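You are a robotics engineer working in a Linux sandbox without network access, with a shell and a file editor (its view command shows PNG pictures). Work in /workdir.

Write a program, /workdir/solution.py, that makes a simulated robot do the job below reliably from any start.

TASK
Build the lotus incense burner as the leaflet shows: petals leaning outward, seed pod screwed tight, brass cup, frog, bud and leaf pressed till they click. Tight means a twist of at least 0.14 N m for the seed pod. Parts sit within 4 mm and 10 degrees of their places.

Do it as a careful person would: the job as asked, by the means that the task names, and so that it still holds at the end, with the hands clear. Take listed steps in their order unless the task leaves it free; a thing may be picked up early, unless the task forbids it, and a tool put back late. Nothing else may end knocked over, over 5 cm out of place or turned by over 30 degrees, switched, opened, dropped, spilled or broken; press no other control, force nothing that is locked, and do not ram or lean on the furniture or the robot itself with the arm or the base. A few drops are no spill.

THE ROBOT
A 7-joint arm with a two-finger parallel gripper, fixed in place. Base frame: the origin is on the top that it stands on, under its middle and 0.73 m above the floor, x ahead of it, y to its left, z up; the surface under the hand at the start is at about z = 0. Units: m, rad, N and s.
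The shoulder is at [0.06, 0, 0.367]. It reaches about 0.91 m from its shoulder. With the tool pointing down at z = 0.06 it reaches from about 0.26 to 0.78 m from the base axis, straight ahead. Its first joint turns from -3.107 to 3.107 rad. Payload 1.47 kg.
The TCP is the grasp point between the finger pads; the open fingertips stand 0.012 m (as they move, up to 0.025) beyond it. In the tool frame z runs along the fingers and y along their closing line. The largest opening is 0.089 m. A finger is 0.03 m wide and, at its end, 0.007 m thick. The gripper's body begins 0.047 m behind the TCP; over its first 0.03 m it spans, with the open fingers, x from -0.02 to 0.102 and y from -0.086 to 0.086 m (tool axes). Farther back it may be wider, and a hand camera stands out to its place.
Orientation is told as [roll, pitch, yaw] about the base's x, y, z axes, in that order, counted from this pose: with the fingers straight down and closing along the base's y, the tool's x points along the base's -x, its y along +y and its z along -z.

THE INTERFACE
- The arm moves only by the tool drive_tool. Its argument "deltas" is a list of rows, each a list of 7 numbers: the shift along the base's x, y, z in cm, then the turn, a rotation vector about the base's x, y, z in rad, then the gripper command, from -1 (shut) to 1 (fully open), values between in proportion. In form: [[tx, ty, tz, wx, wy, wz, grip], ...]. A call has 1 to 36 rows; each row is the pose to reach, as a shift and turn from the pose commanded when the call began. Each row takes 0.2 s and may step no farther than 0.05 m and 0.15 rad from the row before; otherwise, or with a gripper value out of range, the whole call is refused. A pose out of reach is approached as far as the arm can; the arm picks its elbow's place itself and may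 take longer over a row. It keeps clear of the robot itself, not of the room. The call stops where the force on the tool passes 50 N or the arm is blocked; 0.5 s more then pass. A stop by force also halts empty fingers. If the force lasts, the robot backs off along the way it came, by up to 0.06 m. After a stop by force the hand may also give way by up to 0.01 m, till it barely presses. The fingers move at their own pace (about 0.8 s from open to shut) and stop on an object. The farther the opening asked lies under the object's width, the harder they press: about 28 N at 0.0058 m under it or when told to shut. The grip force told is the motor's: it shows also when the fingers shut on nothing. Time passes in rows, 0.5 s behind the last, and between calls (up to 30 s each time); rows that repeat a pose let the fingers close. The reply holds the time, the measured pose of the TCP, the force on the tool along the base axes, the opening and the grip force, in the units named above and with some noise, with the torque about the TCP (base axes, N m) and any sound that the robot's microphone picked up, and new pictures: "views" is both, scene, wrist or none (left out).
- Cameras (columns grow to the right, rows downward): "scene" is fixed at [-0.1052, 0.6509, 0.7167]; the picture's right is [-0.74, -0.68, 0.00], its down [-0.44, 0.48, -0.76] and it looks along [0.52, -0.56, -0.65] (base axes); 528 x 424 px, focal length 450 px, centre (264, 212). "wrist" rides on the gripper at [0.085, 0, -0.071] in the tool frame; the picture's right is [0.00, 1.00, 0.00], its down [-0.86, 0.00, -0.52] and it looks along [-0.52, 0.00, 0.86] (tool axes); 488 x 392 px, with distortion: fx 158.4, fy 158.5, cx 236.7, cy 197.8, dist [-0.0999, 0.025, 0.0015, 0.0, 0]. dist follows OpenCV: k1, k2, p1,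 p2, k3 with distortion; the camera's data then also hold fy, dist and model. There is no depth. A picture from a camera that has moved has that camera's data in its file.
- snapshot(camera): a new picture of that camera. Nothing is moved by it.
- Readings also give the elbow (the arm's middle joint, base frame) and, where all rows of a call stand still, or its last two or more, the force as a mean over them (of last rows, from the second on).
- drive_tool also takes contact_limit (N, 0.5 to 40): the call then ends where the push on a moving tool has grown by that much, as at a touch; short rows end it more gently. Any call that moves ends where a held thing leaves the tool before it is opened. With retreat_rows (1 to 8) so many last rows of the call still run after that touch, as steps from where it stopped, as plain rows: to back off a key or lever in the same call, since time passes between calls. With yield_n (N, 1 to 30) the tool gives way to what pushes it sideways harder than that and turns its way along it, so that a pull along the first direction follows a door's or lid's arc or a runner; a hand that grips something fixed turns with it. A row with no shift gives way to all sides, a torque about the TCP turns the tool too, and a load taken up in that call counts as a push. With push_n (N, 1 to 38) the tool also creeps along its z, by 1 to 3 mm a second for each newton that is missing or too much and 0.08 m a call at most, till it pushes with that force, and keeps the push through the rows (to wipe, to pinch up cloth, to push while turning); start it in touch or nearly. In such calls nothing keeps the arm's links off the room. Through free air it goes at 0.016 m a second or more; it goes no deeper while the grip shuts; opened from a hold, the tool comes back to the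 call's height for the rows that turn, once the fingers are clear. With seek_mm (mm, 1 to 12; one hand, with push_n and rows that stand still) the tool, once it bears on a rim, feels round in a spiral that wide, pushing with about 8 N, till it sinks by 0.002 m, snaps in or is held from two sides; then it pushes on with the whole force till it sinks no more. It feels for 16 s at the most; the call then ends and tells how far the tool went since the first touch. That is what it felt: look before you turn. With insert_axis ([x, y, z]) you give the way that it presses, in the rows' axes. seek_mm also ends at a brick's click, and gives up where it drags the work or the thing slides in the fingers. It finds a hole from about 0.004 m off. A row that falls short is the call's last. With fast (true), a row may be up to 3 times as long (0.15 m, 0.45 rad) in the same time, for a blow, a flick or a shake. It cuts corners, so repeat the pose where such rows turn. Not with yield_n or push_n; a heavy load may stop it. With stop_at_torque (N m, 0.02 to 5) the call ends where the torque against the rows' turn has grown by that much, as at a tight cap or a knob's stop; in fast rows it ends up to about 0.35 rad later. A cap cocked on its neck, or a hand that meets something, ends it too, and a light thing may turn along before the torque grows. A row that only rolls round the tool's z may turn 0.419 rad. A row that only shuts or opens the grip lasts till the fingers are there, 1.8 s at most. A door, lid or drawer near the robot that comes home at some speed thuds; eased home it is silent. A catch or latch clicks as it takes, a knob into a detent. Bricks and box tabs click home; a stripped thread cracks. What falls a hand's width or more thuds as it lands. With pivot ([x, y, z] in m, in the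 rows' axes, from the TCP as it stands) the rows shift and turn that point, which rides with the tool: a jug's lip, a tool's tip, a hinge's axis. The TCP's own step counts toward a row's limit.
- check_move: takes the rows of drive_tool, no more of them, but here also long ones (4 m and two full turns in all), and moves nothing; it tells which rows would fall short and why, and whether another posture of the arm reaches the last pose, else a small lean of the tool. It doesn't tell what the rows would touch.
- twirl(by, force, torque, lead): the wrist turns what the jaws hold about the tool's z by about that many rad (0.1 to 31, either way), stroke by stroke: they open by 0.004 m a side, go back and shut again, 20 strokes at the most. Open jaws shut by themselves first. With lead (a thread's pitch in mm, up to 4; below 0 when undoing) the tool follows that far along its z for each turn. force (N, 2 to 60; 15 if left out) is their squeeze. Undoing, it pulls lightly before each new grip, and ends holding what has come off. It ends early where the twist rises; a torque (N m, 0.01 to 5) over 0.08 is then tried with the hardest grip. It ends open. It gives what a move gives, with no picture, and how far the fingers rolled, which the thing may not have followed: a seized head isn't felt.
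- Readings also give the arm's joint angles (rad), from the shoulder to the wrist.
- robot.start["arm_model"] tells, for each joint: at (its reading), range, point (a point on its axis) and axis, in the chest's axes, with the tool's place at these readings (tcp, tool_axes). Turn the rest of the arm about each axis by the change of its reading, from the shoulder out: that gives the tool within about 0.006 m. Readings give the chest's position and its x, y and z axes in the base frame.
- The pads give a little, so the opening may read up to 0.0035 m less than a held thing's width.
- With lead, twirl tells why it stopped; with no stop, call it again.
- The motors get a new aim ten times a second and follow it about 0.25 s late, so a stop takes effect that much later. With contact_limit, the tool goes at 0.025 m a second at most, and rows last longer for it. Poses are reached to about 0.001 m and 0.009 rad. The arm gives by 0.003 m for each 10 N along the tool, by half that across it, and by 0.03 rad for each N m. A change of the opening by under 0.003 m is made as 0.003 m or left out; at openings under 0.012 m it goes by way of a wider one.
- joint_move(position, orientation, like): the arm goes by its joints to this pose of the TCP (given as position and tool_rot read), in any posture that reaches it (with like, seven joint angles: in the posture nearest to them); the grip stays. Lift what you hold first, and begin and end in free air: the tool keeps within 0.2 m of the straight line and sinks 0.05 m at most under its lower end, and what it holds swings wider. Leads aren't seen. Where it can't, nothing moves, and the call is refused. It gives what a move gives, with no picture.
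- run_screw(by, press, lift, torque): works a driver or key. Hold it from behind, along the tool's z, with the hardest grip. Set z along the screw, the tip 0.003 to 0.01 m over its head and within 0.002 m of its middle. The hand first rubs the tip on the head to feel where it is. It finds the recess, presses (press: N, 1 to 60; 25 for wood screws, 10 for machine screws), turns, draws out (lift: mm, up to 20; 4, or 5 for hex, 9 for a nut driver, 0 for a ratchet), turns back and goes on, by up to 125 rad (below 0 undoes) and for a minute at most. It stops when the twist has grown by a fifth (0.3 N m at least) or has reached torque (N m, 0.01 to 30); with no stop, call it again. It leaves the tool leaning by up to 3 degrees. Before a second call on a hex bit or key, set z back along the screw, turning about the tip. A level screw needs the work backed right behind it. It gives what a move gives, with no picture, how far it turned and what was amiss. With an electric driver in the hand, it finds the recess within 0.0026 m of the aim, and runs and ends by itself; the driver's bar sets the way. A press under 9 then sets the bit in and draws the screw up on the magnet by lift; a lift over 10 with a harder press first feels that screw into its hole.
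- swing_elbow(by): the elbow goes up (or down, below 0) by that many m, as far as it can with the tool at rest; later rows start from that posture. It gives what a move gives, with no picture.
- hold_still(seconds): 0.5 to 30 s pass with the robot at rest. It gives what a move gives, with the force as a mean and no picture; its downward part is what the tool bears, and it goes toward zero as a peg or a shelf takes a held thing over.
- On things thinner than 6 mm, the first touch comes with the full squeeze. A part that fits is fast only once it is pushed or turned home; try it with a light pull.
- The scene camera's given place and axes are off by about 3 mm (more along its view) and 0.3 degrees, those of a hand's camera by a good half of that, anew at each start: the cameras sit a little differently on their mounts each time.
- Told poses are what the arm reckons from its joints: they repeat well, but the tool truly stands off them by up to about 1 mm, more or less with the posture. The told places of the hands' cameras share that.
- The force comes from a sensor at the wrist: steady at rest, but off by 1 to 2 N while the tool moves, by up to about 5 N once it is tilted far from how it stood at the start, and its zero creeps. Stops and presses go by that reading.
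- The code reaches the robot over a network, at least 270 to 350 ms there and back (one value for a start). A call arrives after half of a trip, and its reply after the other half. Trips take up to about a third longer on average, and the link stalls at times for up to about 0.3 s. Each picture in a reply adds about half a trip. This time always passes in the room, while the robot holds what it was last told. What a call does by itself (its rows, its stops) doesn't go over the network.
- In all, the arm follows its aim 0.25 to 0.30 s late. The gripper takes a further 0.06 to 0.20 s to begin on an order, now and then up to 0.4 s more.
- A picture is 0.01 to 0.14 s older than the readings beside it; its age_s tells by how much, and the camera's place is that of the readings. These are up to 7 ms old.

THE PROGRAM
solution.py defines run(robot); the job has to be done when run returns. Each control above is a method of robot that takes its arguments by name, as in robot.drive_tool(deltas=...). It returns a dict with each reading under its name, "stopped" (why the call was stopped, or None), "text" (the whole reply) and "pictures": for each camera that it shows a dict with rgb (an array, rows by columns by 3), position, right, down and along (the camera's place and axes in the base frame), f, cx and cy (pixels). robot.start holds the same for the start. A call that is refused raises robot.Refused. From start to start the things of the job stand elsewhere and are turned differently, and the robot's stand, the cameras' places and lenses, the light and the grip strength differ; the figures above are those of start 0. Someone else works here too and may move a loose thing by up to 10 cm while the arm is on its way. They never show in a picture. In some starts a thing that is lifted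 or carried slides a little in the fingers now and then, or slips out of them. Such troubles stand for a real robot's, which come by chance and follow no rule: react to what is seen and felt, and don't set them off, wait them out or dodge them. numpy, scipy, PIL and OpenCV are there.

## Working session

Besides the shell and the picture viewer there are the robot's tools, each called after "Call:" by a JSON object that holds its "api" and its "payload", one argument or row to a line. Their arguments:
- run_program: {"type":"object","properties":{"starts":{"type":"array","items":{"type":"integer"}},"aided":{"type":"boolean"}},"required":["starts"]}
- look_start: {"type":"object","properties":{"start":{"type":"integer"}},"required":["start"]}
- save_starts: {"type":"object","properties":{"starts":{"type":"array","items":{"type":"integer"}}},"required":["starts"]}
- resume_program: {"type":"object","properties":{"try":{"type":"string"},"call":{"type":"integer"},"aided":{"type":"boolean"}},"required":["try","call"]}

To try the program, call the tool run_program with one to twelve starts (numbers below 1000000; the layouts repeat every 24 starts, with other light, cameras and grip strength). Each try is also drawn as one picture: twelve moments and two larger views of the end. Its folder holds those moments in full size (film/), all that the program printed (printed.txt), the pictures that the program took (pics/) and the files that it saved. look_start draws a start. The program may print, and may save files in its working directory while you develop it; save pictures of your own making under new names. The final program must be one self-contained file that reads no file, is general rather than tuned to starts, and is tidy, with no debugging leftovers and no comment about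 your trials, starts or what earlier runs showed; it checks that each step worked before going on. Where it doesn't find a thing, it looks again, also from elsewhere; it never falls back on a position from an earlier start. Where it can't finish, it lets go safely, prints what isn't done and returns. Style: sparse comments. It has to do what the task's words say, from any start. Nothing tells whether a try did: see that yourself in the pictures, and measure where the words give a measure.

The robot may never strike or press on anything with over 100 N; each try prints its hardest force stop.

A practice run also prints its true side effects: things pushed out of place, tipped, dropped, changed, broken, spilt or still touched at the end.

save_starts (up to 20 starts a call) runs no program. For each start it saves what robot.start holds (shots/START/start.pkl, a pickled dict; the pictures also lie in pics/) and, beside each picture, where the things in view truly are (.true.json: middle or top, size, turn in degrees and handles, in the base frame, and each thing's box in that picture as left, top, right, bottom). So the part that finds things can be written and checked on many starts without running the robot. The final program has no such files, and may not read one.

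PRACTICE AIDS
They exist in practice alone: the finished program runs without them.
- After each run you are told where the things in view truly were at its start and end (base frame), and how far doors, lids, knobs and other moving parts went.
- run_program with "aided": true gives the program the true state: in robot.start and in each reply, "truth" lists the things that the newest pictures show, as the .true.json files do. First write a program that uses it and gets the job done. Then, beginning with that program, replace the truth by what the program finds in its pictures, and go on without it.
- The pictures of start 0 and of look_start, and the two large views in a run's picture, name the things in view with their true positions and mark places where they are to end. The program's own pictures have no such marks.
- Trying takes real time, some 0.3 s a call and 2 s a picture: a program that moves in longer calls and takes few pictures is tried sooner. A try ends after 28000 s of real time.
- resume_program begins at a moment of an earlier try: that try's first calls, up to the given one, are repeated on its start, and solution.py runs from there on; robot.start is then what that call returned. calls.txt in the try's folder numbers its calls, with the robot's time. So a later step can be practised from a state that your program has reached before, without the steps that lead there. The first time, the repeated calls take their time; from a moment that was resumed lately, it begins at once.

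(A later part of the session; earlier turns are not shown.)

```bash
cd /workdir; cat src/90_run.py src/75_scout.py; cat dev/trace.py
```

```text
# ---------------------------------------------------------------- the job

TWIST = 0.19
# Kind, seats in the dish, depth of the fit, greatest lean of the hand, what makes it fast.
STEPS = ((POD, [shift(0, 0, 41 * MM)], 14, 10, Worker.screw),
         (CUP, [shift(0, 0, 76.5 * MM)], 6.3, 25, Worker.press),
         (PINK_PETAL, PINK_SEATS, 13, 70, None),
         (WHITE_PETAL, WHITE_SEATS, 13, 70, None),
         (FROG, [shift(np.multiply((*PEG, 12), MM)) @ yawed(np.pi)], 8, 33, Worker.press),
         (BUD, [shift(np.multiply((*PINK_SOCKET, 10.5), MM))], 14.5, 45, Worker.press),
         (LEAF, [shift(np.multiply((*GREEN_SOCKET, 10.5), MM))], 14.5, 45, Worker.press),
         (CONE, [shift(0, 0, 88 * MM)], 7.5, 33, None))


def is_sunk(T, firmly):
    return T[2, 3] < (5 if firmly else 3) * MM


class Step:
    """One step of the leaflet; sites are the seats that are still empty, clicks those heard before it."""

    def __init__(self, dish, clicks, kind, seats, depth, lean, fasten):
        self.kind, self.clicks, self.lean, self.fasten = kind, clicks, lean * DEG, fasten
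        self.sites = [Site(dish, seat, depth * MM) for seat in seats]
        self.grips = [Grips(kind, *hold) for hold in kind.holds]
        self.patience, self.has_searched = 20 + 8 * len(seats), False
        self.loose = {POD: 7, CUP: 4.6, FROG: 4.5, BUD: 8, LEAF: 8}.get(kind, 3.5) * MM

    def is_in(self, T, firmly):
        """Whether a held part, at that pose against its site after a light or firm push, may be let go."""
        return T[2, 3] < (self.loose if firmly or self.kind is POD else 2.8 * MM)

    def site_at(self, T):
        """The empty site at which a part in that pose sits, or is ready to be made fast."""
        for site in self.sites:
            off = inv(site.T) @ T
            if (norm(off[:2, 3]) < 2.5 * MM and -3 * MM < off[2, 3] < self.loose + bool(self.fasten) * MM
                    and tilt_of(off) < (18 if self.fasten else 8) * DEG
                    and (self.kind.round or abs(heading(off[:3, 0])) < 9 * DEG)):
                return site
        return None


class Job(Worker):
    def choose(self, step):
        """The handiest part for the step."""
        world = self.world
        if len(world.loose(step.kind)) < (1 if step.has_searched else len(step.sites)):
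            try:
                self.scout.search_for(step.kind)
            except Setback:
                step.has_searched, step.patience = True, step.patience - 6
                raise

        def rank(part):
            is_in_way = norm((part.heart - world.dish.T[:3, 3]) * LEVEL) < 0.12
            return (not step.site_at(part.T), part.troubles - 2 * is_in_way, part.merit < 0.6, tilt_of(part.T) > 0.2,
                    -part.merit)
        return min(world.loose(step.kind), key=rank)

    def take(self, step):
        """Picks up a part and returns the plan for it, unless it has to be freed first or is at its site already."""
        part, other, self.disturbed = self.choose(step), self.disturbed, None
        if other is not part and other in self.world.loose():
            self.scout.inspect(other)
            return None
        part.troubles += 1
        views = self.scout.inspect(part)
        planner, site = Planner(self.scout.clutter, step, part, self.hand.q), step.site_at(part.T)
        if site and (part.troubles % 4 or step.kind is POD):
            if step.fasten and self.hand.clicks == step.clicks:
                step.fasten(self, planner, views)
            return self.tick(step, part, site)
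        plan = planner.plan()
        if plan is None or plan.cost > 9:
            if any(other.troubles < part.troubles for other in self.world.loose(step.kind)):
                return None
            drag = (plan is None or part.troubles % 4 == 0) and tilt_of(part.T) > 0.2 and planner.drag()
            if drag:
                self.tool = drag[0]
                return self.drag(part, views, *drag)
        if plan is None:
            raise Setback(f'no grip on the {part.kind.name}')
        self.tool = plan.take[0]
        self.pick(part, plan, views)
        is_as_planned = norm(np.cross(self.held.in_tool[:3, 1], (0, 1, 0))) < 0.1 or part.kind.spins
        return plan if is_as_planned and not self.is_loosely_held() else None

    def tick(self, step, part, site):
        part.site, part.left_at, part.T = site, None, site.T
        step.sites.remove(site)

    def advance(self, step):
        """Takes one part one move on toward the dish."""
        world, scout, self.tool = self.world, self.scout, None
        if self.held:
            self.see_held(scout.picture())
            held, planner = self.held, Planner(scout.clutter, step, self.held.part, self.hand.q)
            plan = planner.replan(held.grips, held.in_tool, held.failures > 1 or self.is_loosely_held())
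            if plan is None:
                return self.put_aside(step)
        else:
            plan = self.take(step)
            if plan is None:
                return
        part, site, self.tool = self.held.part, plan.site, plan.leave[0]
        self.bring(site, *plan.leave)
        if site.fixture is None:
            part.troubles -= 1
            return self.lay_down(self.steer(site.T))
        final = site.fixture is world.dish
        self.insert(site, step.is_in if final else is_sunk)
        part.T = part.T if final and step.fasten else site.T
        part.left_at, part.troubles = site, 0 if final else part.troubles - 1
        view = self.let_go((4.5 if final else 8) * MM)
        if not final:
            part.site = site
        elif not step.fasten:
            scout.see_fixture(site.fixture, [view], True)
            seen = scout.measure(part, site, [view], part)
            if seen.support > 0.45 and step.site_at(seen.T) is site:
                self.tick(step, part, site)

    def put_aside(self, step):
        """Sets the held part down on a free spot, whichever way up it is."""
        hand, held, scout = self.hand, self.held, self.scout
        space = scout.clutter.space(held.part)
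        spots = Planner(scout.clutter, step, held.part, hand.q).spots(3)
        T = (shift(spots)[..., None, :, :] @ yawed(np.arange(0, 360, 30) * DEG)).reshape(-1, 4, 4) @ frame(TOOL_DOWN, (0, 0, 0))
        T = shift((max(hand.load[:, 2].max(), fingertip(hand.width)) + 0.08) * UP) @ T
        q, cost = space.postures(T, hand.q)
        hand.travel(T[cost.argmin()], q[cost.argmin()], space)
        self.lay_down(shift(-0.08 * UP) @ hand.aim)

    def recover(self):
        """Gets the hand clear, and looks for a part that has slipped out."""
        hand, held = self.hand, self.held
        hand.aim = hand.at
        if self.has_slipped():
            place, self.held, hand.load = put(hand.at @ held.in_tool, held.part.kind.heart), None, np.zeros((0, 3))
            self.world.parts.remove(held.part)
            hand.move(shift(0.05 * UP) @ hand.aim @ shift(0, 0, -0.02), 0.04)
            return self.scout.search_for(held.part.kind, place)
        self.world.snags += [] if self.tool is None else [self.tool]
        if hand.at[2, 3] < 0.2:
            hand.move(hand.aim @ shift(0, 0, 0 if held else -0.03), 0.03)
            hand.move(shift(0.06 * UP) @ hand.aim, 0.03)

    def build(self):
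        self.scout.survey()
        for row in STEPS:
            step = Step(self.world.dish, self.hand.clicks, *row)
            while step.sites:
                step.patience -= 1
                if step.patience < 0:
                    if self.held:
                        with suppress(Setback):
                            self.put_aside(step)
                    raise Setback(f'the {step.kind.name} and the steps after it')
                try:
                    self.advance(step)
                except Setback as setback:
                    print(f'{step.kind.name}: {setback}')
                    with suppress(Setback):
                        self.recover()
        self.hand.move(shift(0.06 * UP) @ self.hand.aim)


def run(robot):
    try:
        Job(robot).build()
    except Setback as setback:
        print(f'Not done: {setback}.')
# ---------------------------------------------------------------- looking about

class Scout:
    """Takes the camera about and keeps the world up to date."""

    def __init__(self, hand):
        self.hand, self.lens = hand, Lens()
        self.world, self.clutter = World(hand.chain, self.lens), None

    def picture(self, reply=None):
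        reply = reply or self.hand.drive([self.hand.aim], views='wrist')
        return View(reply['pictures']['wrist'], self.lens, self.hand.width)

    def look(self, target, eyes, space):
        return [self.picture()] if self.hand.face(target, eyes, space) else []

    def look_down(self, spot, height, space):
        out = (spot - self.hand.chain.foot) * LEVEL
        eye = self.hand.chain.foot + unit(out) * np.clip(norm(out), 0.28, 0.6) + height * UP
        return self.look(spot, eye, space) or self.look(spot, eye - 0.08 * unit(out) + 0.04 * UP, space)

    def look_round(self, target, space, turn=0.0):
        """Two close views from opposite sides."""
        out = heading(target - self.hand.chain.foot) + turn
        views = []
        for side in (1, -1):
            for angles, radius, height in (((70, 90, 110), 0.11, 0.22), ((50, 90, 130, 155), 0.11, 0.28)):
                view = self.look(target, target + polar(out + side * np.multiply(angles, DEG), radius, height), space)
                if view:
                    views += view
                    break
        return views

    def sweep(self, spots, height, space):
        """Views down on the spots, which are given as seen from the dish toward the wall."""
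        world, foot = self.world, self.hand.chain.foot
        spots = put(shift(world.dish.T[:3, 3]) @ yawed(heading(world.wall[:3, 0])), [(*spot, 0) for spot in spots])
        spots = spots[np.argsort(heading(spots - foot))][::1 if self.hand.q[0] < 0 else -1]
        return [view for spot in spots if 0.2 < norm(spot - foot) < 0.9 for view in self.look_down(spot, height, space)]

    def balance(self, views):
        self.lens.light = table_colour(views)
        for view in views:
            view.cache.clear()

    def survey(self):
        world, foot, space = self.world, self.hand.chain.foot, Space(self.hand.chain)
        views, T = [], None
        for angle in (0, 50, -50, 100, -100, 25, -25):
            views += self.look_down(foot + polar(angle * DEG, 0.32), 0.42, space)
            if views:
                self.balance(views)
                T = world.find_dish(views, foot, 0.6)
            if T is not None:
                break
        else:
            raise Setback('the dish is nowhere to be seen')
        world.dish = Fixture(DISH, HUB, T)
        for angle, radius in ((40, 0.42), (0, 0.4), (-40, 0.42)):
            views += self.look_down(foot + polar(heading(T[:3, 3] - foot) + angle * DEG, radius), 0.41, space)
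        self.balance(views)
        world.calibrate(views)
        world.find_leaflet(views)
        self.clutter = Clutter(world)
        space = self.clutter.space()
        views += self.sweep([(-0.16, 0.24), (-0.16, -0.24), (0.14, 0.3), (0.14, -0.3), (-0.12, 0.48), (-0.12, -0.48),
                             (0.18, 0.5), (0.18, -0.5)], 0.37, space)
        views += self.look_round(T[:3, 3] + 0.04 * UP, space)
        self.balance(views)
        world.calibrate(views)
        world.find_leaflet(views)
        world.racks = world.find_racks(views)
        for kind, count in ((POD, 1), (BUD, 1), (LEAF, 1), (FROG, 1), (PINK_PETAL, 5), (WHITE_PETAL, 5), (CUP, 1),
                            (CONE, 1)):
            world.discover(kind, views, count)
            for view in views:
                view.cache.clear()
        self.clutter = Clutter(world)
        self.clutter.carve(views)
        return views

    def search_for(self, kind, near=None):
        """Looks for a missing part: about the place where it was lost, then all over, from other places each time."""
        world = self.world
        for attempt in range(-2 if near is not None else 0, 3):
            space = self.clutter.space()
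            if attempt < 0:
                views = self.look_round(near * LEVEL + 0.05 * UP, space, attempt + 2)
                views += self.look_down(near * LEVEL, 0.34, space)
                found = views and world.discover(kind, views, 1, near, 0.25)
            else:
                spots = lattice((-0.2, 0.14), (-0.5, -0.28, 0, 0.28, 0.5)) + world.random.uniform(-0.07, 0.07, (10, 2))
                views = self.sweep(spots, world.random.uniform(0.3, 0.38), space)
                found = views and world.discover(kind, views, 1)
            if found:
                self.clutter.carve(views)
                return
        raise Setback(f'the {kind.name} is nowhere to be seen')

    def find_again(self, fixture):
        world = self.world
        views = self.look_round(fixture.T[:3, 3] + 0.08 * UP, self.clutter.space(), world.random.uniform(-0.4, 0.4))
        if self.see_fixture(fixture, views, True) > 0.6:
            return
        if fixture is world.dish:
            T = world.find_dish(views, fixture.T[:3, 3], 0.2)
        else:
            T = next((rack.T for rack in world.find_racks(views) if rack.shape is fixture.shape), None)
        if T is not None:
            world.move_fixture(fixture, T)
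            self.see_fixture(fixture, views, True)

    def see_fixture(self, fixture, views, wide=False):
        """Locates the dish or a rack anew; tells how well it fits, or 0.5 where too little of it shows."""
        flat = shift(fixture.T[:3, 3] * LEVEL) @ yawed(heading(fixture.T[:3, 0]))
        for slide, spin, reaches in ((4 * MM, 0.03, (5, 3, 2, 1.5)), (1 * MM, 0.006, (2.5, 2, 1.5)))[not wide:]:
            T, visible, support = fit(fixture.edges, flat, spread(flat, slide, 0.7 * MM, 0.002, spin), views, reaches,
                                      self.world.covers(), slack=(0.02 if len(views) == 1 else 0.25) * MM)
            if visible > 25:
                break
        if support > 0.35 and visible > 4:
            self.world.move_fixture(fixture, T)
        return support if visible > 25 else 0.5

    def update(self, part, views):
        """Finds a loose part anew in the views; if it isn't about where it was, the world forgets it."""
        world = self.world
        seen = world.refine(part.kind, part.T, spread(part.T, 3 * MM, 1 * MM, 0.05, 0.15), views, (3, 3, 2, 1.5), part)
        if seen.merit < 0.8:
            seen = world.search(part.kind, part.heart, views, 3 * MM, part.T, part)
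        if seen.merit < 0.8 and norm(seen.heart - part.heart) > 5 * MM:
            seen = world.search(part.kind, seen.heart, views, 4 * MM, seen.T, part)
        site, part.is_slotted = world.slot_of(seen) or part.left_at, False
        if site:
            placed = self.measure(seen, site, views, part)
            if placed.merit > seen.merit - 0.06:
                seen, part.is_slotted = placed, not part.kind.spins
        if seen.merit < 0.5 and (seen.support < 0.62 or part.kind is PINK_PETAL):
            world.parts.remove(part)
            world.discover(part.kind, views, 1, part.heart, 0.16)
            return False
        part.T, part.merit, part.site = seen.T, seen.merit, None
        return True

    def inspect(self, part):
        """Looks closely at a part and its neighbours; returns the views."""
        world, place = self.world, part.heart
        views = self.look_round(place, self.clutter.space(), 0.5 * (part.troubles - 1))
        if not views:
            raise Setback(f'no view of the {part.kind.name}')
        site = world.slot_of(part) or part.left_at
        if site:
            self.see_fixture(site.fixture, views, True)
        if not self.update(part, views):
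            raise Setback(f'the {part.kind.name} is not where it was')
        for other in world.loose():
            if other is not part and norm(other.heart - place) < 0.1 and len(nearest_views(views, other.heart, 2)) > 1:
                self.update(other, views)
        self.clutter.carve(views)
        return views

    def measure(self, seen, site, views, but):
        """The part as the views show it, if it is taken to stand at the site with its heart as seen."""
        T = site.T @ shift(0, 0, np.clip((inv(site.T) @ seen.T)[2, 3], 0, site.depth))
        if seen.kind in (BUD, LEAF):
            T = T @ pose(np.cross(UP, unit(put(inv(T), seen.heart))))
        doubt = spread(T, 0.8 * MM, 2 * MM, *((0.07, 0.1) if seen.kind.spins else (0.03, 0.012)))
        return self.world.refine(seen.kind, T, doubt, views, (4, 3, 2, 1.5), but)
def _trace():
    import traceback,resource
    n=[0]; LOG=open('log.txt','w'); OBS={}
    def log(*a): print(*a,file=LOG,flush=True)
    globals()['log']=log
    def wrap(cls,name,after=None,before=None,say=False):
        f=getattr(cls,name)
        def g(self,*a,**k):
            if before: before(self,*a,**k)
            try: r=f(self,*a,**k)
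            except Setback as e:
                if say: log(f'! #{n[0]-1} c{calls[0]}',name,e)
                raise
            if after: after(self,r,*a,**k)
            return r
        setattr(cls,name,g)
    pic0=Scout.picture; calls=[0]
    def pic(self,reply=None):
        reply=reply or self.hand.drive([self.hand.aim],views='wrist'); v=pic0(self,reply); v.n=n[0]; W=self.world
        keep(reply,f'{n[0]:03d}',light=self.lens.light,corr=self.lens.correction); n[0]+=1; return v
    Scout.picture=pic
    def state(S,tag):
        W=S.world; pickle.dump(dict(light=S.lens.light,corr=S.lens.correction,dish=W.dish.T,racks=[(r.shape is PINK_RACK,r.T) for r in W.racks],leaflet=W.leaflet,wall=W.wall,q=S.hand.q,snags=W.snags,haunts=W.haunts,
            parts=[(p.kind.name,p.T,W.is_built_in(p) and p.site.seat) for p in W.parts],clutter=S.clutter.points.astype('f2')),open(f'{tag}.state','wb'))
    def I(v,k=1000): return ','.join(f'{x*k:.0f}' for x in v)
    def F(v,k=1000): return ','.join(f'{x*k:.1f}' for x in v)
    def desc(T): return f'{I(T[:3,3])} t{tilt_of(T)/DEG:.0f} y{heading(T[:3,0])/DEG:.0f}'
    wrap(Scout,'survey',lambda S,r:(keep(S.hand.robot.start,'start'),state(S,'survey'),log('survey',S.hand.reply['t'],len(S.world.racks),' '.join(p.kind.name[:2]+f'{p.merit*100:.0f}/{tilt_of(p.T)/DEG:.0f}' for p in S.world.parts))))
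    wrap(Scout,'inspect',lambda S,r,p:(state(S,f'{n[0]:03d}'),log(f'#{n[0]} c{calls[0]} t{S.hand.reply["t"]:.0f} {p.kind.name} {desc(p.T)} m{p.merit:.2f} v{len(r)}')))
    wrap(Scout,'update',lambda S,r,p,v:r or log(f'! #{n[0]-1} forgot {p.kind.name} {desc(p.T)}'))
    wrap(Scout,'search_for',lambda S,r,k,near=None:log(f'  found #{n[0]-1}',desc(S.world.parts[-1].T),f'm{S.world.parts[-1].merit:.2f}'),say=True)
    def planned(P,r,*a):
        if r is None: log('! no plan',f'{time.process_time()-P.t0:.0f}s'); return
        L=inv(r.site.T)@r.leave[0]
        log(f'  {"re"*bool(a)}plan {r.cost:.1f}','dish' if r.site.fixture is P.world.dish else 'rack' if r.site.fixture else 'spot',desc(r.site.T),'lean',r.take and f'{180-tilt_of(r.take[0])/DEG:.0f}',f'{180-tilt_of(r.leave[0])/DEG:.0f} pad',I(put(inv(L),r.grips.hold)),'tab'*int(r.grips.hold[2]<0),'out' if L[0,0]>0 else 'in',f'{time.process_time()-P.t0:.0f}s')
    for nm in('plan','replan'): wrap(Planner,nm,planned,lambda P,*a:setattr(P,'t0',time.process_time()))
    wrap(Planner,'drag',lambda P,r:log('! drag',r and I(r[2])))
    wrap(Worker,'confirm',lambda K,r,p,h,v,*a:log(f'  confirm #{v[-1].n}',F(r[:3,3])) if norm(r[:3,3])>.001 else 0)
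    wrap(Worker,'pick',lambda K,r,p,pl,v:log(f'  held #{n[0]-1} w{K.hand.width*1000:.1f} s{K.ss:.2f}',F(put(K.held.in_tool,pl.grips.hold)),I(rotvec(K.held.in_tool@inv(K.was)),1/DEG)),lambda K,p,pl,v:setattr(K,'was',inv(pl.take[0])@p.T))
    def observed(K,r,site,*a,**k):
        p=K.held.part; R=inv(site.T)@p.T; low=(0,0,0) if p.kind.spins else (0,0,-TAB)
        OBS[n[0]-1]=(p.kind.name,p.T,site.T); pickle.dump(OBS,open('obs.pkl','wb'))
        log(f'   #{n[0]-1} h{r[2,3]*1000:.1f}',F(put(R,low)[:2]),'r',F(rotvec(R)[:2 if p.kind.round else 3],1/DEG),f's{K.ss*100:.0f} f{K.fs*100:.0f}/{K.fv:.0f} F',I(K.hand.force,1),f'L{K.lim}' if K.hand.reply['stopped'] else '')
    wrap(Worker,'observe',observed); wrap(Worker,'push',before=lambda K,s,f,force,stir=0:setattr(Worker,'lim',force))
    fit0=fit; last=[0]
    def fit1(shape,*a,**k):
        r=fit0(shape,*a,**k); last[0]=r
        if shape in(HUB,PINK_RACK,WHITE_RACK): Worker.fs,Worker.fv=r[2],r[1]
        else: Worker.ss=r[2]
        return r
    globals()['fit']=fit1; Worker.fv=Worker.fs=Worker.ss=Worker.lim=0
    def seated(S,r,p,site,v,but):
        R=inv(site.T)@r.T; log(f'  seated #{n[0]-1} s{r.support:.2f} m{r.merit:.2f}/{p.merit:.2f}',F(R[:3,3]),'r',F(rotvec(R),1/DEG))
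    wrap(Scout,'measure',seated)
    def ticked(J,r,st,p,site): log(f'TICK {p.kind.name} #{n[0]-1} c{calls[0]} t{J.hand.reply["t"]:.0f}')
    wrap(Job,'tick',ticked)
    def reached(K,T,P,v,*a):
        R=inv(P.step.sites[0].T)@P.part.T; log(f'  down #{n[0]-1} lean {180-tilt_of(T)/DEG:.0f} part',F(R[:3,3]),'r',F(rotvec(R),1/DEG))
    wrap(Worker,'reach_down',reached); wrap(Worker,'is_tight',lambda K,r,w:log('  tight',r,K.hand.reply['torque'],K.hand.force,calls[0]-K.c0),lambda K,w:setattr(K,'c0',calls[0]))
    def driven(H,r,path,**k):
        if H.opening==0 and H.width<.002 and k.get('contact_limit') and r['stopped']: log('    press',k['contact_limit'],F(H.at[:3,3]-fingertip(0)*UP),'F',I(H.force,1))
    wrap(Hand,'drive',driven)
    def noted(H,r,reply):
        calls[0]+=1
        x=[l[:130] for l in extra(reply) if l and not l.startswith(('stopped in row','mean force','picture','wrist','scene','pics','age','strokes','stops so far'))]
        if x and H.__dict__.get('aim') is not None: log('    ',*x)
    wrap(Hand,'note',noted); wrap(Hand,'can_move',lambda *a:calls.__setitem__(0,calls[0]+1))
    wrap(Hand,'grow_route',lambda H,r,*a:log('  grow',r and len(r),a[-1]))
    call0=Hand.call
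    def call(H,control,**k):
        try: return call0(H,control,**k)
        except Setback as e:
            if 'like' in k: log('  refused',I(H.at[:3,3]),'>',I(k['position']),'q',I(k['like'],100))
            raise
    Hand.call=call
    wrap(Worker,'draw_out',lambda K,r,p,f:calls[0]-K.c0>2 and log('  rocked',calls[0]-K.c0),lambda K,*a:setattr(K,'c0',calls[0]))
    for nm in('advance','recover'): wrap(Job,nm,say=True)
    def limit(J,step):
        if J.hand.reply['t']>4300: step.patience=-1
    wrap(Job,'advance',before=limit)
    b0=Job.build
    def build(J):
        try: b0(J); log('DONE')
        except Setback: raise
        except Exception: log('! '+traceback.format_exc()); print(traceback.format_exc()[-300:])
        finally: log('end',J.hand.reply['t'],f'cpu {time.process_time():.0f} mem {resource.getrusage(0).ru_maxrss//1024}'); J.scout.clutter and state(J.scout,'end')
    Job.build=build
    globals()['print']=lambda *a,**k:__import__('builtins').print(*a,**k) if k or not ': ' in str(a[0]) or 'Not' in str(a[0]) or 'Error' in str(a[0]) else None
_trace()
```

```bash
cd /workdir; cat dev/env.py; cat dev/t_find.py; cat dev/t_ends.py; grep -n "def shows" -A28 src/30_view.py; ls runs | tail -20; nproc; free -g
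```

```text
import glob,os,sys
os.chdir('/workdir')
exec(compile(''.join(open(f).read() for f in sorted(glob.glob('src/*.py')))+open('dev/dbg.py').read(),'src','exec'))
def grid(ims,c):
    ims=list(ims)
    while len(ims)%c: ims.append(np.zeros_like(ims[0]))
    return np.vstack([np.hstack(ims[i:i+c]) for i in range(0,len(ims),c)])
def show(ims,c,name='a'): cv2.imwrite(f'view/{name}.png',grid(ims,c)[:,:,::-1])
RUNS=sorted(glob.glob('runs/01[23]_start*'))
def dataset(d):
    lens=Lens(); recs=[load(f) for f in sorted(glob.glob(d+'/[0-9]*.rec'))]
    V=[View(r['pictures']['wrist'],lens,r['grip_width']) for r in recs]
    sv=[v for v,r in zip(V,recs) if 'target' not in r]; lens.light=table_colour(sv)
    near={}
    for v,r in zip(V,recs):
        if 'target' in r: near.setdefault((r['target']['name'],tuple(r['target']['centre'])),(r['target'],[]))[1].append(v)
    return lens,sv,list(near.values()),pickle.load(open(d+'/truth.pkl','rb'))
def truth_poses(t):
    K=KINDS[t['name']]; c=np.array(t['centre']); S=K.shape
    if 'petal' in t['name']: Rs=[yawed(t['yaw']*DEG)@pitched(t['tilt']*DEG)] if t['tilt']<100 else [yawed((t['yaw']+a)*DEG)@pitched(-t['tilt']*DEG) for a in range(0,360,10)]
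    elif K is FROG: Rs=[yawed((t['yaw']-90)*DEG)]
    else: Rs=[yawed(a*DEG)@pitched(t['tilt']*DEG) for a in (range(0,360,10) if t['tilt']>10 else [0])]
    return K,[shift(c)@R@shift(-S.centre) for R in Rs]
BYNAME={K.name:K for K in KINDS.values()}
def heightmap(W,pts,k=400):
    im=np.zeros((int(.9*k),int(1.5*k),3),'u1'); F=inv(shift(W.dish.T[:3,3])@yawed(heading(W.wall[:3,0])))
    def px(p): q=put(F,p); return np.c_[(.75-q[:,1])*k,(.45-q[:,0])*k].astype(int)
    pts=pts[np.argsort(pts[:,2])]
    cols=cv2.applyColorMap(np.clip(pts[:,2:]/.17*255,0,255).astype('u1'),cv2.COLORMAP_JET)[:,0,::-1]
    for p,c in zip(px(pts),cols): cv2.circle(im,tuple(map(int,p)),2,tuple(map(int,c)),-1)
    for sh,T in W.covers()+[(f.shape,f.T) for f in [W.dish,*W.racks]]+[(LEAFLET,W.leaflet),(PLATE,np.eye(4))]:
        cv2.polylines(im,[cv2.convexHull(px(put(T,sh.hull)).astype('i4'))],True,(255,255,255))
    cv2.circle(im,tuple(map(int,px(W.chain.foot[None])[0])),int(.066*k),(255,0,255))
    return im
def state(d,tag='survey'):
    s=pickle.load(open(f'{d}/{tag}.state','rb')); lens=Lens(); lens.light,lens.correction=s['light'],s['corr']
    W=World(Chain(load(d+'/start.rec')),lens); W.dish=Fixture(DISH,HUB,s['dish']); W.leaflet,W.wall=s['leaflet'],s['wall']; lens.board=W.leaflet@pitched(28.5*DEG)
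    W.racks=[Fixture(*[PINK_RACK if p else WHITE_RACK]*2,T) for p,T in s['racks']]
    for n,T,seat in s['parts']:
        p=Part(BYNAME[n],T,.8,.8); W.parts.append(p)
        if seat is not False: p.site=Site(W.dish,seat,0)
    W.haunts=s.get('haunts') or [p.heart for p in W.parts if p.kind is not CUP]
    K=Clutter(W); K.points=s['clutter'].astype(float); W.q=s['q']
    return W,K
def view(d,n,lens):
    r=load(f'{d}/{int(n):03d}.rec'); v=View(r['pictures']['wrist'],lens,r['grip_width']); v.r=r
    v.tool=frame(Rotation.from_euler('xyz',r['tool_rot']).as_matrix()@TOOL_DOWN,r['position']); return v
def surveyed(d):
    """World, survey views and true hearts of any run with a survey"""
    if os.path.exists(d+'/survey.state'):
        W,K=state(d); n=int(sorted(glob.glob(d+'/[0-9]*.state')+['z/015.x'])[0].split('/')[-1][:3])-2
        return W,[view(d,i,W.lens) for i in range(n)],{p.kind:p.heart for p in W.parts[::-1]}
    lens,V,near,truth=dataset(d); w=pickle.load(open(d+'/world.pkl','rb')); lens.correction=w[4]
    W=World(Chain(load(d+'/start.rec')),lens); W.dish=Fixture(DISH,HUB,w[0]); W.leaflet,W.wall=w[2],w[3]; lens.board=W.leaflet@pitched(28.5*DEG)
    W.racks=[Fixture(*[PINK_RACK if put(inv(W.leaflet),T[:3,3])[1]<0 else WHITE_RACK]*2,T) for T in w[1]]
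    W.parts=[Part(BYNAME[x[0]],x[1],.8,.8) for x in w[5]]
    W.haunts=[p.heart for p in W.parts if p.kind is not CUP]
    return W,V,{KINDS[t['name']]:np.array(t['centre']) for t in truth if t['name'] in KINDS}
exec(open('dev/env.py').read())
runs=[r for r in RUNS if not sys.argv[1:] or r[-2:] in sys.argv[1:]]; ims=[]
for d in runs:
    lens,sv,near,truth=dataset(d); C=Chain(load(d+'/start.rec')); W=World(C,lens); W.views=sv; t0=time.time()
    W.dish,W.racks,W.leaflet,W.wall,lens.correction=pickle.load(open(d+'/world.pkl','rb'))[:5]
    print(d[-2:],end=''); lens.board=W.leaflet@pitched(28.5*DEG)
    for name,K in [(n,KINDS[n]) for n in('seed pod','lotus bud','lotus leaf','burner frog','small pink petal','large white petal','brass incense cup','incense cone')]:
        n=5 if 'petal' in name else 1
        ps=W.discover(K,sv,n); out=[]; ts=[t for t in truth if t['name']==name]; hit=[]
        for p in ps[:n+1]:
            c=put(p.T,K.shape.centre); t=min(ts or truth,key=lambda t:norm(c-t['centre'])); e=norm(c-t['centre'])*1000
            out.append(f"{p.merit*100:.0f}"+('x' if e>15 else f"({e:.0f},{tilt_of(p.T)/DEG-t['tilt']:.0f})" if e>2.5 or abs(tilt_of(p.T)/DEG-t['tilt'])>6 else ''))
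            if e<15: hit.append(t)
        for t in ts:
            if t not in hit:
                c=np.array(t['centre']); vs=nearest_views(sv,c,2)
                for v in vs:
                    im=overlay(v,[(v.pixels(c)[None],(255,0,0))],150,25); cv2.putText(im,d[-2:]+name[:10],(2,12),0,.42,(255,255,0),1); ims.append(im)
                out.append('MISS%d'%len(vs))
        print(' ',K.name[:4],' '.join(out),end='')
    print(f' [{time.time()-t0:.0f}s]'); pickle.dump((W.dish,W.racks,W.leaflet,W.wall,lens.correction,[(p.kind.name,p.T) for p in W.parts]),open(d+'/world.pkl','wb'))
if ims: show(ims,8,'m'+runs[0][-2:])
exec(open('dev/env.py').read())
import json
# cost of the last move of each step on each layout, with an otherwise empty table
GR={}
def world(s):
    st=pickle.load(open(f'shots/{s}/start.pkl','rb')); W=World(Chain(st),Lens())
    for f in glob.glob(f'shots/{s}/pics/*.true.json'):
        t=json.load(open(f)); t=t if isinstance(t,list) else t.get('things',t)
        for x in t:
            if 'dish' in x['name']: W.dish=Fixture(DISH,HUB,shift(x['centre'][0],x['centre'][1],0)@yawed((x['yaw']+90)*DEG)@shift(float(os.environ.get('D',0))*MM,0,0))
    return W,np.array(st['joint angles'])
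def ends(s,rows):
    W,q=world(s); o=f'{s}'
    for k,row in enumerate(STEPS):
        if k in rows:
            if k not in GR: GR[k]=Grips(row[0],*row[0].holds[0])
            G=GR[k]; o+=f'|{row[0].name[:4]}'
            for j,seat in enumerate(row[1]):
                others=[put(W.dish.T@x,row[0].shape.points) for i,x in enumerate(row[1]) if i!=j]
                sp=Space(W.chain,[put(T,sh.points) for sh,T in W.covers()+[(DISH,W.dish.T)]]+others,[],W.ground)
                op=Options(G,W.dish.T@seat,sp,q,G.leaving,G.within(row[3]*DEG)); c=op.costs+G.cost
                o+=f' {c.min():.1f}({op.open.sum()})'
        for seat in row[1]: W.parts.append(Part(row[0],W.dish.T@seat,1,1))
    print(o,flush=True)
if __name__=='__main__':
    for s in range(int(sys.argv[1]),int(sys.argv[2])): ends(s,[int(c) for c in sys.argv[3]])
71:    def shows(self, points, pixels):
72-        """Whether the points are clear of the hand and of the leaflet with its printed parts."""
73-        free = ~self.read(self.hand_mask(), pixels)
74-        if self.lens.board is not None:
75-            eye, local = put(inv(self.lens.board), self.T[:3, 3]), put(inv(self.lens.board), points)
76-            hit = eye + (local - eye) * (eye[0] / (eye[0] - local[..., :1] + 1e-9))
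77-            printed = (np.abs(hit[..., 1]) < 0.215) & (np.abs(hit[..., 2] - 0.153) < 0.152)
78-            free = free & ~(printed & (local[..., 0] * np.sign(eye[0]) < 0.04))
79-        return free
80-
81-    def tones(self):
82-        """Per pixel two log colour ratios and the log brightness, all against the table top's."""
83-        def make():
84-            logs = np.log(cv2.GaussianBlur(self.rgb.astype('f4'), (0, 0), 0.6) / self.lens.light.astype('f4') + 0.08)
85-            red, blue, level = logs[..., 0] - logs[..., 1], logs[..., 2] - logs[..., 1], logs.mean(-1)
86-            plain = (np.hypot(red, blue) < 0.08) & (np.abs(level) < 0.7) & ~self.hand_mask()
87-            small = (slice(None, None, 4),) * 2
88-            weight, around = plain[small].astype('f4'), 0.08
89-            for _ in range(3):
90-                total = cv2.GaussianBlur(weight, (0, 0), 7) + 0.02
91-                around = (cv2.GaussianBlur(weight * level[small], (0, 0), 7) + 0.02 * np.mean(around)) / total
92-                weight = plain[small] / (1 + ((level[small] - around) / 0.12) ** 4)
93-            return np.dstack([red, blue, level - cv2.resize(around, level.shape[::-1])])
94-        return self.kept('tones', make)
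95-
96-    def paint(self, paint, blur=0.0):
97-        """How much each pixel looks like that paint, from 0 to 1."""
98-        def make():
99-            if blur:
030_start72
030_start73
030_start74
030_start75
030_start76
030_start77
031_start78
031_start79
031_start80
031_start81
031_start82
031_start83
031_start84
031_start85
031_start86
031_start87
032_start84
033_start84
034_start12
035_start84
2
               total        used        free      shared  buff/cache   available
Mem:               3           0           3           0           0           3
Swap:              0           0           0
```

```bash
cd /workdir; cat src/60_world.py src/65_clutter.py
```

```text
# ---------------------------------------------------------------- what stands where

class Fixture:
    """The dish or a rack; edges is the shape by which it is located."""

    def __init__(self, shape, edges, T):
        self.shape, self.edges, self.T = shape, edges, T


class Site:
    """A part's seat in a fixture, at a depth below the opening."""

    def __init__(self, fixture, seat, depth):
        self.fixture, self.seat, self.depth = fixture, seat, depth

    @property
    def T(self):
        return self.fixture.T @ self.seat if self.fixture else self.seat


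class Part:
    def __init__(self, kind, T, merit, support, visible=0.0):
        self.kind, self.T, self.merit, self.support, self.visible = kind, T, merit, support, visible
        self.site, self.left_at, self.troubles, self.is_slotted = None, None, 0, False

    @property
    def heart(self):
        return put(self.T, self.kind.heart)


class World:
    def __init__(self, chain, lens):
        self.chain, self.lens = chain, lens
        self.random = np.random.default_rng(1)
        self.racks, self.parts, self.snags, self.haunts = [], [], [], []
        self.dish = self.leaflet = self.wall = None

    def peaks(self, views, paint, size, heights, centre, span, step, known=()):
        """Places where a patch of that paint may be, the likeliest first."""
        side = np.arange(-span, span + step / 2, step)
        points = lattice(side, side, heights) + centre * LEVEL
        score, free = np.zeros(len(points)), self.in_reach(points)
        score[free] = votes(views, paint, points[free], size, known)
        score = score.reshape(len(side), len(side), -1)
        best = score.max(-1)
        top = (best == ndimage.maximum_filter(best, max(int(0.6 * size / step), 3))) & (best > 0.04)
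        places = points.reshape(score.shape + (3,))[(*np.nonzero(top), score.argmax(-1)[top])]
        return places[np.argsort(-best[top])]

    def ground(self, points):
        height = np.zeros(points.shape[:-1])
        for rack in self.racks:
            local = np.abs(put(inv(rack.T), points))
            height[(local[..., 0] < 0.1065) & (local[..., 1] < 0.1115)] = RACK_TOP
        if self.dish is not None:
            local = put(inv(self.dish.T), points)[..., :2] / MM
            radius = norm(local, axis=-1)
            height = np.where(radius < 120, np.interp(radius, (58, 100, 114), (10, 11, 15)) * MM, height)
            for at, radius, z in (((0, 0), 57, 27), ((0, 0), 35, 41), (GREEN_SOCKET, 10, 25), (PINK_SOCKET, 10, 25)):
                height[norm(local - at, axis=-1) < radius] = z * MM
        return height

    def find_patch(self, views, paint, place, border):
        """The level pose near the place at which the border has that paint just inside it but not outside."""
        inner, outer = (border + by * unit(border * LEVEL) for by in (-0.012, 0.012))

        def merit(poses, _):
            return sum(sign * v.read(v.paint(paint, 1.5), v.pixels(put(poses, points))).mean(1)
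                       for v in views for sign, points in ((1, inner), (-1, outer)))

        T = shift((place + self.random.normal(0, 0.035, (600, 3))) * LEVEL) @ yawed(np.arange(600.0))
        return climb(merit, T, (0, 0, 0), [(s * MM * LEVEL, s * 0.01 * UP) for s in (12, 8, 5, 3, 2, 1)],
                     self.random, 6)[0]

    def find_dish(self, views, centre, span):
        best = None
        covers = self.covers(seated=False)
        for place in self.peaks(views, GLAZE, 0.2, [0.012], centre, span, 0.015)[:4]:
            near = nearest_views(views, place, 3)
            if not near:
                continue
            T = self.find_patch(near, GLAZE, place, polar(np.arange(0, 6.28, 0.2), 0.119, 0.013))
            turned = T @ yawed(np.arange(0, 360, 1.0) * DEG)
            score = sum(v.read(v.paint(paint, 1.5), v.pixels(put(turned, [(*np.multiply(at, MM), 0.023)])))[:, 0]
                        for v in near for paint, at in ((GREEN, GREEN_SOCKET), (PINK, PINK_SOCKET)))
            T = turned[ndimage.gaussian_filter1d(score, 3, mode='wrap').argmax()]
            T, _, support = fit(HUB, T, spread(T, 4 * MM, 0.3 * MM, 0.002, 0.04), near, (4, 3, 2, 2),
                                covers + self.seated_at(T), slack=2 * MM)
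            if support > 0.35 and score.max() > 0.4 and (best is None or support > best[0]):
                best = support, T

    def calibrate(self, views):
        """Finds the camera's true seat on the hand, together with the dish."""
        centre = self.dish.T[:3, 3]
        views = [v for v in nearest_views(views, centre, 12) if unit(v.T[:3, 3] - centre)[2] > 0.6]
        for slack, reaches in ((2 * MM, (5, 4, 3, 2)), (0.25 * MM, (4, 3, 2, 2, 1.5, 1.5))):
            self.dish.T = fit(HUB, self.dish.T, spread(self.dish.T, 4 * MM, 0.3 * MM, 0.002, 0.03), views, reaches,
                              slack=slack, calibrate=slack < MM)[0]

    def find_racks(self, views):
        found = []
        for place in self.peaks(views, WOOD, 0.2, [RACK_TOP], self.dish.T[:3, 3], 0.45, 0.015)[:3]:
            near = nearest_views(views, place, 4)
            if not near or any(norm(place - rack.T[:3, 3]) < 0.15 for rack in found):
                continue
            rough, options = self.find_patch(near, WOOD, place, PINK_RACK.meshes[0][-2]), []
            for shape, slots in ((PINK_RACK, PINK_SLOTS), (WHITE_RACK, WHITE_SLOTS)):
                for T in rough @ yawed(np.arange(4) * np.pi / 2):
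                    T, _, support = fit(shape, T, spread(T, 0.01, 0.3 * MM, 0.002, 0.1), near, (6, 4, 2))
                    middles = put(T, slots[:, :3, 3])
                    dark = np.mean([np.clip(-v.read(v.tones(), v.pixels(middles))[:, 2], 0, 1) for v in near])
                    options.append((support + 0.3 * dark, support, Fixture(shape, shape, T)))
            _, support, rack = max(options, key=lambda option: option[0])
            if support > 0.35 and np.divide(*likeness(rack.shape, rack.T[None], near, 0))[0] > 0.3:
                found.append(rack)
        return found

    def move_fixture(self, fixture, T):
        fixture.T = T
        for part in self.parts:
            if part.site:
                part.T = part.site.T

    def find_line(self, views, inner, outer, poses, turn):
        """The pose at which the inner points are most clearly brighter than the outer ones."""
        def merit(poses, stage):
            score = 0
            for view in views:
                level = view.kept('level', lambda: np.log(cv2.blur(view.rgb.mean(-1), (3, 3)) + 10))
                a, b = view.pixels(put(poses, inner)), view.pixels(put(poses, outer))
                step = np.clip(view.read(level, a) - view.read(level, b), -0.3, 0.45)
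                plain = view.read(view.paint(TOP), b) + 0.3
                score += (step * plain * ~view.read(view.hand_mask(), a) * ~view.read(view.hand_mask(), b)).mean(1)
            return score
        steps = [(s * MM * LEVEL, s * turn * UP) for s in (12, 10, 8, 6, 4, 3, 2, 1)]
        return climb(merit, poses, (0, 0, 0), steps, self.random, 10)[0]

    def find_leaflet(self, views):
        """The leaflet's board, which faces the dish, and the wall behind it."""
        self.lens.board = None
        count, across, up = 4000, np.linspace(-0.2, 0.2, 15), np.linspace(0.01, 0.13, 5)
        away = heading(self.dish.T[:3, 3] - self.chain.foot) + self.random.uniform(-1.3, 1.3, count)
        places = self.random.uniform((0.13, -0.12, 0), (0.36, 0.12, 0), (count, 3))
        poses = shift(self.dish.T[:3, 3]) @ yawed(away) @ pose(at=places)
        sides = lattice([0], (-1, 1), up)
        board = pitched(28.5 * DEG)
        inner = put(board, np.vstack([lattice([0], across, [0.007]), sides * (1, 0.203, 1)]))
        outer = np.vstack([lattice([-0.012], across, [0]), put(board, sides * (1, 0.222, 1))])
        T = self.find_line(views, inner, outer, poses, 0.005)
        self.leaflet = fit(LEAFLET, T, spread(T, 0.01, 0.5 * MM, 0.003, 0.04), nearest_views(views, T[:3, 3], 6),
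                           (6, 4, 3, 2))[0]
        self.lens.board = self.leaflet @ pitched(28.5 * DEG)
        along = np.r_[-0.5:-0.24:0.03, 0.26:0.5:0.03]
        poses = self.leaflet @ shift(self.random.uniform((0.15, 0, 0), (0.26, 0, 0), (300, 3)))
        poses = poses @ yawed(self.random.uniform(-0.08, 0.08, 300))
        self.wall = self.find_line(views, lattice([0], along, [0.012]), lattice([-0.01], along, [0]), poses, 0.002)

    def slots(self, kind):
        """The slots or holes of the racks that take that kind of part."""
        sites = []
        for rack in self.racks:
            petal, seats, hole = RACK_PLACES[rack.shape]
            if kind is petal:
                sites += [Site(rack, seat @ yawed(turn), TAB) for seat in seats for turn in (0, np.pi)]
            elif kind in (BUD, LEAF):
                sites.append(Site(rack, shift(np.multiply((*hole, 3), MM)), kind.stem))
        return sites

    def slot_of(self, petal):
        gaps = ((site, *gap(site.T, petal.T)) for site in self.slots(petal.kind) if not petal.kind.spins)
        return next((site for site, far, turn in gaps if far < 5 * MM and turn < 0.3), None)

    def seated_at(self, dish):
        return [(p.kind.shape, dish @ p.site.seat) for p in self.parts if self.is_built_in(p)]

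    def is_built_in(self, part):
        return part.site is not None and part.site.fixture is self.dish

    def loose(self, kind=None):
        return [part for part in self.parts if kind in (None, part.kind) and not self.is_built_in(part)]

    def covers(self, but=None, seated=True):
        return [(p.kind.shape, p.T) for p in self.parts if p is not but and (seated or not self.is_built_in(p))]

    def search(self, kind, place, views, wide=4 * MM, guess=None, but=None):
        """The part of that kind about that place that fits the views best, at rest or in any pose."""
        shape, count, random = kind.shape, 500, self.random
        hull = thinned(shape.hull, 6 * MM)
        scale = shape.size * views[0].focal[0] / norm(place - views[0].T[:3, 3])

        def merit(poses, stage):
            lowest = put(poses, hull)[..., 2].min(1)
            blur = round(0.06 * scale + 0.5) if stage < 0.4 else 0.7
            return likeness(shape, poses, views, blur, self.ground)[0] + 8 * np.minimum(lowest + 1.5 * MM, 0)

        def alike(A, B):
            points = [(0, 0, 0), 2 * shape.centre] if kind.round else hull
            return norm(put(A, points) - put(B, points), axis=1).mean() < 0.12 * shape.size

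        def best(poses, free, most, handicap):
            steps = [(s * (0.3 * MM + 0.015 * shape.size) * (1 if free else LEVEL), s * 0.04 * (1 if free else UP))
                     for s in (5, 5, 4, 3, 3, 2, 2, 1.5, 1)[::1 if free else 2]]
            tried = []
            for T in climb(merit, poses, kind.heart, steps, random, 24 if free else 6):
                if len(tried) < most and not any(alike(T, other) for other in tried):
                    tried.append(T)
                    doubt = spread(T, 3 * MM, *((3 * MM, 0.15) if free else (0.4 * MM, 0.025)), 0.15)
                    found.append(self.refine(kind, T, doubt, views, (3, 3, 2, 1.5), but))
                    found[-1].merit -= handicap

        found, turns = [], yawed(random.uniform(0, 2 * np.pi, count))
        places = place + random.normal(0, wide, (count, 3))
        for rank, T in enumerate(kind.rests(self.ground(place[None])[0])):
            if abs(put(T, kind.heart)[2] - place[2]) < 0.02 + 3 * wide:
                best(shift(places[:150] * LEVEL) @ turns[:150] @ T, False, 1 if kind.round else 2, 0.04 * min(rank, kind.spins))
        tilts = pose(random.normal(0, (0.3, 1.0, 0), (count, 3)) + (0, 0.5 * kind.lies.max(), 0))
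        best(shift(places) @ turns @ tilts @ shift(-kind.heart), True, 4, 0.1 if kind.spins else 0.02)
        if guess is not None:
            found.append(self.refine(kind, guess, spread(guess, 3 * MM, 1 * MM, 0.05, 0.15), views, (3, 3, 2, 1.5), but))
        return max(found, key=lambda part: part.merit + (0 if guess is None else 0.04 * part.T[:3, 2] @ guess[:3, 2]))

    def refine(self, kind, T, doubt, views, reaches, but=None):
        def ground(points):
            height = self.ground(points)
            for other in self.parts:
                if self.is_built_in(other) and (other.kind, kind) in ((POD, CUP), (CUP, CONE)):
                    top = other.T[2, 3] + other.kind.shape.hull[:, 2].max()
                    height[norm((points - other.T[:3, 3]) * LEVEL, axis=-1) < 0.012] = top
            return height

        shape, covers = kind.shape, self.covers(but)
        T, visible, support = fit(shape, T, doubt, views, reaches, covers, ground)
        score, total = likeness(shape, T[None], views, 0, ground)
        merit = support + np.clip(score[0] / total[0], -0.5, 1) - np.mean([halo(shape, T, v, covers) for v in views])
        points = put(T, shape.hull)
        buried = np.mean(points[:, 2] < self.ground(points) - 3 * MM) * (tilt_of(T) > 0.35 or not kind.stem)
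        return Part(kind, T, merit / 2 + 40 * min(points[:, 2].min() + 2 * MM, 0) - 0.5 * buried, support, visible)

    def in_reach(self, points):
        free = norm(points - self.chain.foot, axis=-1) < 0.82
        free &= (np.abs(points[..., :2] - (0, 0.04)) > (0.14, 0.175)).any(-1)
        if self.wall is not None:
            x, y, z = put(inv(self.leaflet), points).T
            free &= (put(inv(self.wall), points)[..., 0] < 0) & ~((x > 0.55 * z) & (np.abs(y) < 0.21))
        return free

    def outside(self, points, to_wall=False):
        """How far the points lie outside the part of the top with the things of the job, or from there to the wall."""
        corners = np.vstack([put(fixture.T, fixture.shape.hull) for fixture in [self.dish, *self.racks]] + self.haunts)
        if to_wall:
            corners = np.vstack([corners, put(self.wall, put(inv(self.wall), corners) * (0, 1, 1))])
        planes = ConvexHull(corners[:, :2]).equations
        return (points[..., :2] @ planes[:, :2].T + planes[:, 2]).max(-1)

    def discover(self, kind, views, wanted, centre=None, span=0.62):
        """Adds parts of that kind that the views show, till there are enough good ones."""
        size = 2 * norm(np.ptp(kind.shape.meshes[0].reshape(-1, 3), axis=0)) / 3
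        heights = [0.008, 0.02, 0.034, 0.048] + [0.075, 0.09, 0.105] * (kind in (BUD, LEAF))
        centre, tried, doubtful, good = self.dish.T[:3, 3] if centre is None else centre, [], [], []
        for _ in range(3):
            known, before = self.covers() + [(HUB, self.dish.T)], len(good)
            places = self.peaks(views, kind.shape.paints[0], size, heights, centre, span, max(size / 6, 4 * MM), known)
            for place in places[:wanted + 6]:
                near = nearest_views(views, place, 3)
                if not near or any(norm(place - other) < 0.008 for other in tried):
                    continue
                tried.append(place)
                part = self.search(kind, place, near, 0.12 * size + 2 * MM)
                least = 0.35 if self.outside(part.heart) < 0.11 else 0.72 if kind is CUP else 0.5
                if part.merit > max(least, 0.6) and self.is_new(part):
                    good.append(part)
                    self.parts.append(part)
                    self.haunts.append(part.heart)
                elif part.merit > least:
                    doubtful.append(part)
                if len(good) == wanted:
                    return good
            if len(good) == before:
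                break
        for part in sorted(doubtful, key=lambda part: -part.merit):
            if len(good) < wanted and self.is_new(part):
                good.append(part)
                self.parts.append(part)
        return good

    def is_new(self, part):
        return all(norm(part.heart - other.heart) > 0.014 for other in self.parts)


class Clutter:
    """Room that the pictures have not shown to be empty, as a grid of cells over the top."""
    STEP = 8 * MM

    def __init__(self, world):
        self.world = world
        side, heights = np.arange(-0.72, 0.72, self.STEP), np.arange(0.006, 0.165, self.STEP)
        cells = lattice(side, side, heights) + world.dish.T[:3, 3] * LEVEL
        self.shape, self.cells = (len(side), len(side), len(heights)), cells.astype('f4')
        self.beyond = world.outside(cells[::len(heights)]).reshape(len(side), -1) > 0.01
        self.unknown = np.flatnonzero(world.in_reach(cells))
        self.votes = np.zeros(len(self.unknown), int)
        self.points = np.zeros((0, 3))

    def clear_pixels(self, view):
        world = self.world
        clear = view.paint(TOP, 0.7) > 0.45
        for fixture in [world.dish, *world.racks]:
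            clear |= (drawn(view, [(fixture.shape, fixture.T)]) > 0) & (view.paint(fixture.shape.paints[0], 0.7) > 0.3)
        known = world.covers() + [(HUB, world.dish.T), (LEAFLET, world.leaflet), (PLATE, np.eye(4))]
        clear |= cv2.dilate(drawn(view, known), np.ones((5, 5), 'u1')) > 0
        clear = cv2.morphologyEx(clear.astype('u1'), cv2.MORPH_OPEN, np.ones((3, 3), 'u1'))
        return cv2.morphologyEx(clear, cv2.MORPH_CLOSE, np.ones((7, 7), 'u1')) > 0

    def carve(self, views):
        """One clear view empties a cell among the things of the job; beyond them the views vote."""
        for view in views:
            cells, eye = self.cells[self.unknown], view.T[:3, 3]
            at, behind = view.pixels(cells), cover_masks(view, self.world.covers(), eye - UP, 9) + 0.07
            seen = view.shows(cells, at) & (norm(cells - eye, axis=1) < view.read(behind, at))
            furniture = cv2.morphologyEx((view.paint(TEAK, 0.7) > 0.4).astype('u1'), cv2.MORPH_OPEN, np.ones((19, 19)))
            clear = view.read(self.clear_pixels(view), at) | (view.read(furniture, at) > 0) & (cells[:, 2] > 0.04)
            weight = np.where(self.beyond.ravel()[self.unknown // self.shape[2]], 3, 20)
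            votes = np.minimum(self.votes + seen * np.where(clear, -weight, 1), 8)
            self.unknown, self.votes = self.unknown[votes > -5], votes[votes > -5]
            view.cache.clear()
        solid = np.zeros(self.shape, bool)
        solid.flat[self.unknown[self.votes >= 0]] = True
        labels = ndimage.label(solid, np.ones((3, 3, 3)))[0]
        standing = np.intersect1d(labels[..., :4], np.flatnonzero(np.bincount(labels.ravel()) > 5))
        solid &= np.isin(labels, standing)
        solid[self.beyond & solid[..., 3:6].all(-1), :15] = True
        self.points = self.cells[(solid & ~ndimage.binary_erosion(solid)).ravel()].astype(float)

    def space(self, but=None):
        """Everything that stands about but that part."""
        world = self.world
        board = put(world.lens.board, lattice([-0.002], np.arange(-0.21, 0.211, 0.007), np.arange(0, 0.302, 0.007)))
        base = put(world.leaflet, lattice(np.arange(0, 0.19, 0.01), (-0.2, 0.2), [0.01]))
        wall = put(world.wall, lattice([0], np.arange(-0.9, 0.9, 0.02), np.arange(0, 0.9, 0.02)))
        things = world.covers(but) + [(fixture.shape, fixture.T) for fixture in [world.dish, *world.racks]]
        return Space(world.chain, [put(T, shape.points) for shape, T in things], [self.points, board, base, wall],
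                     world.ground, world.snags)
```

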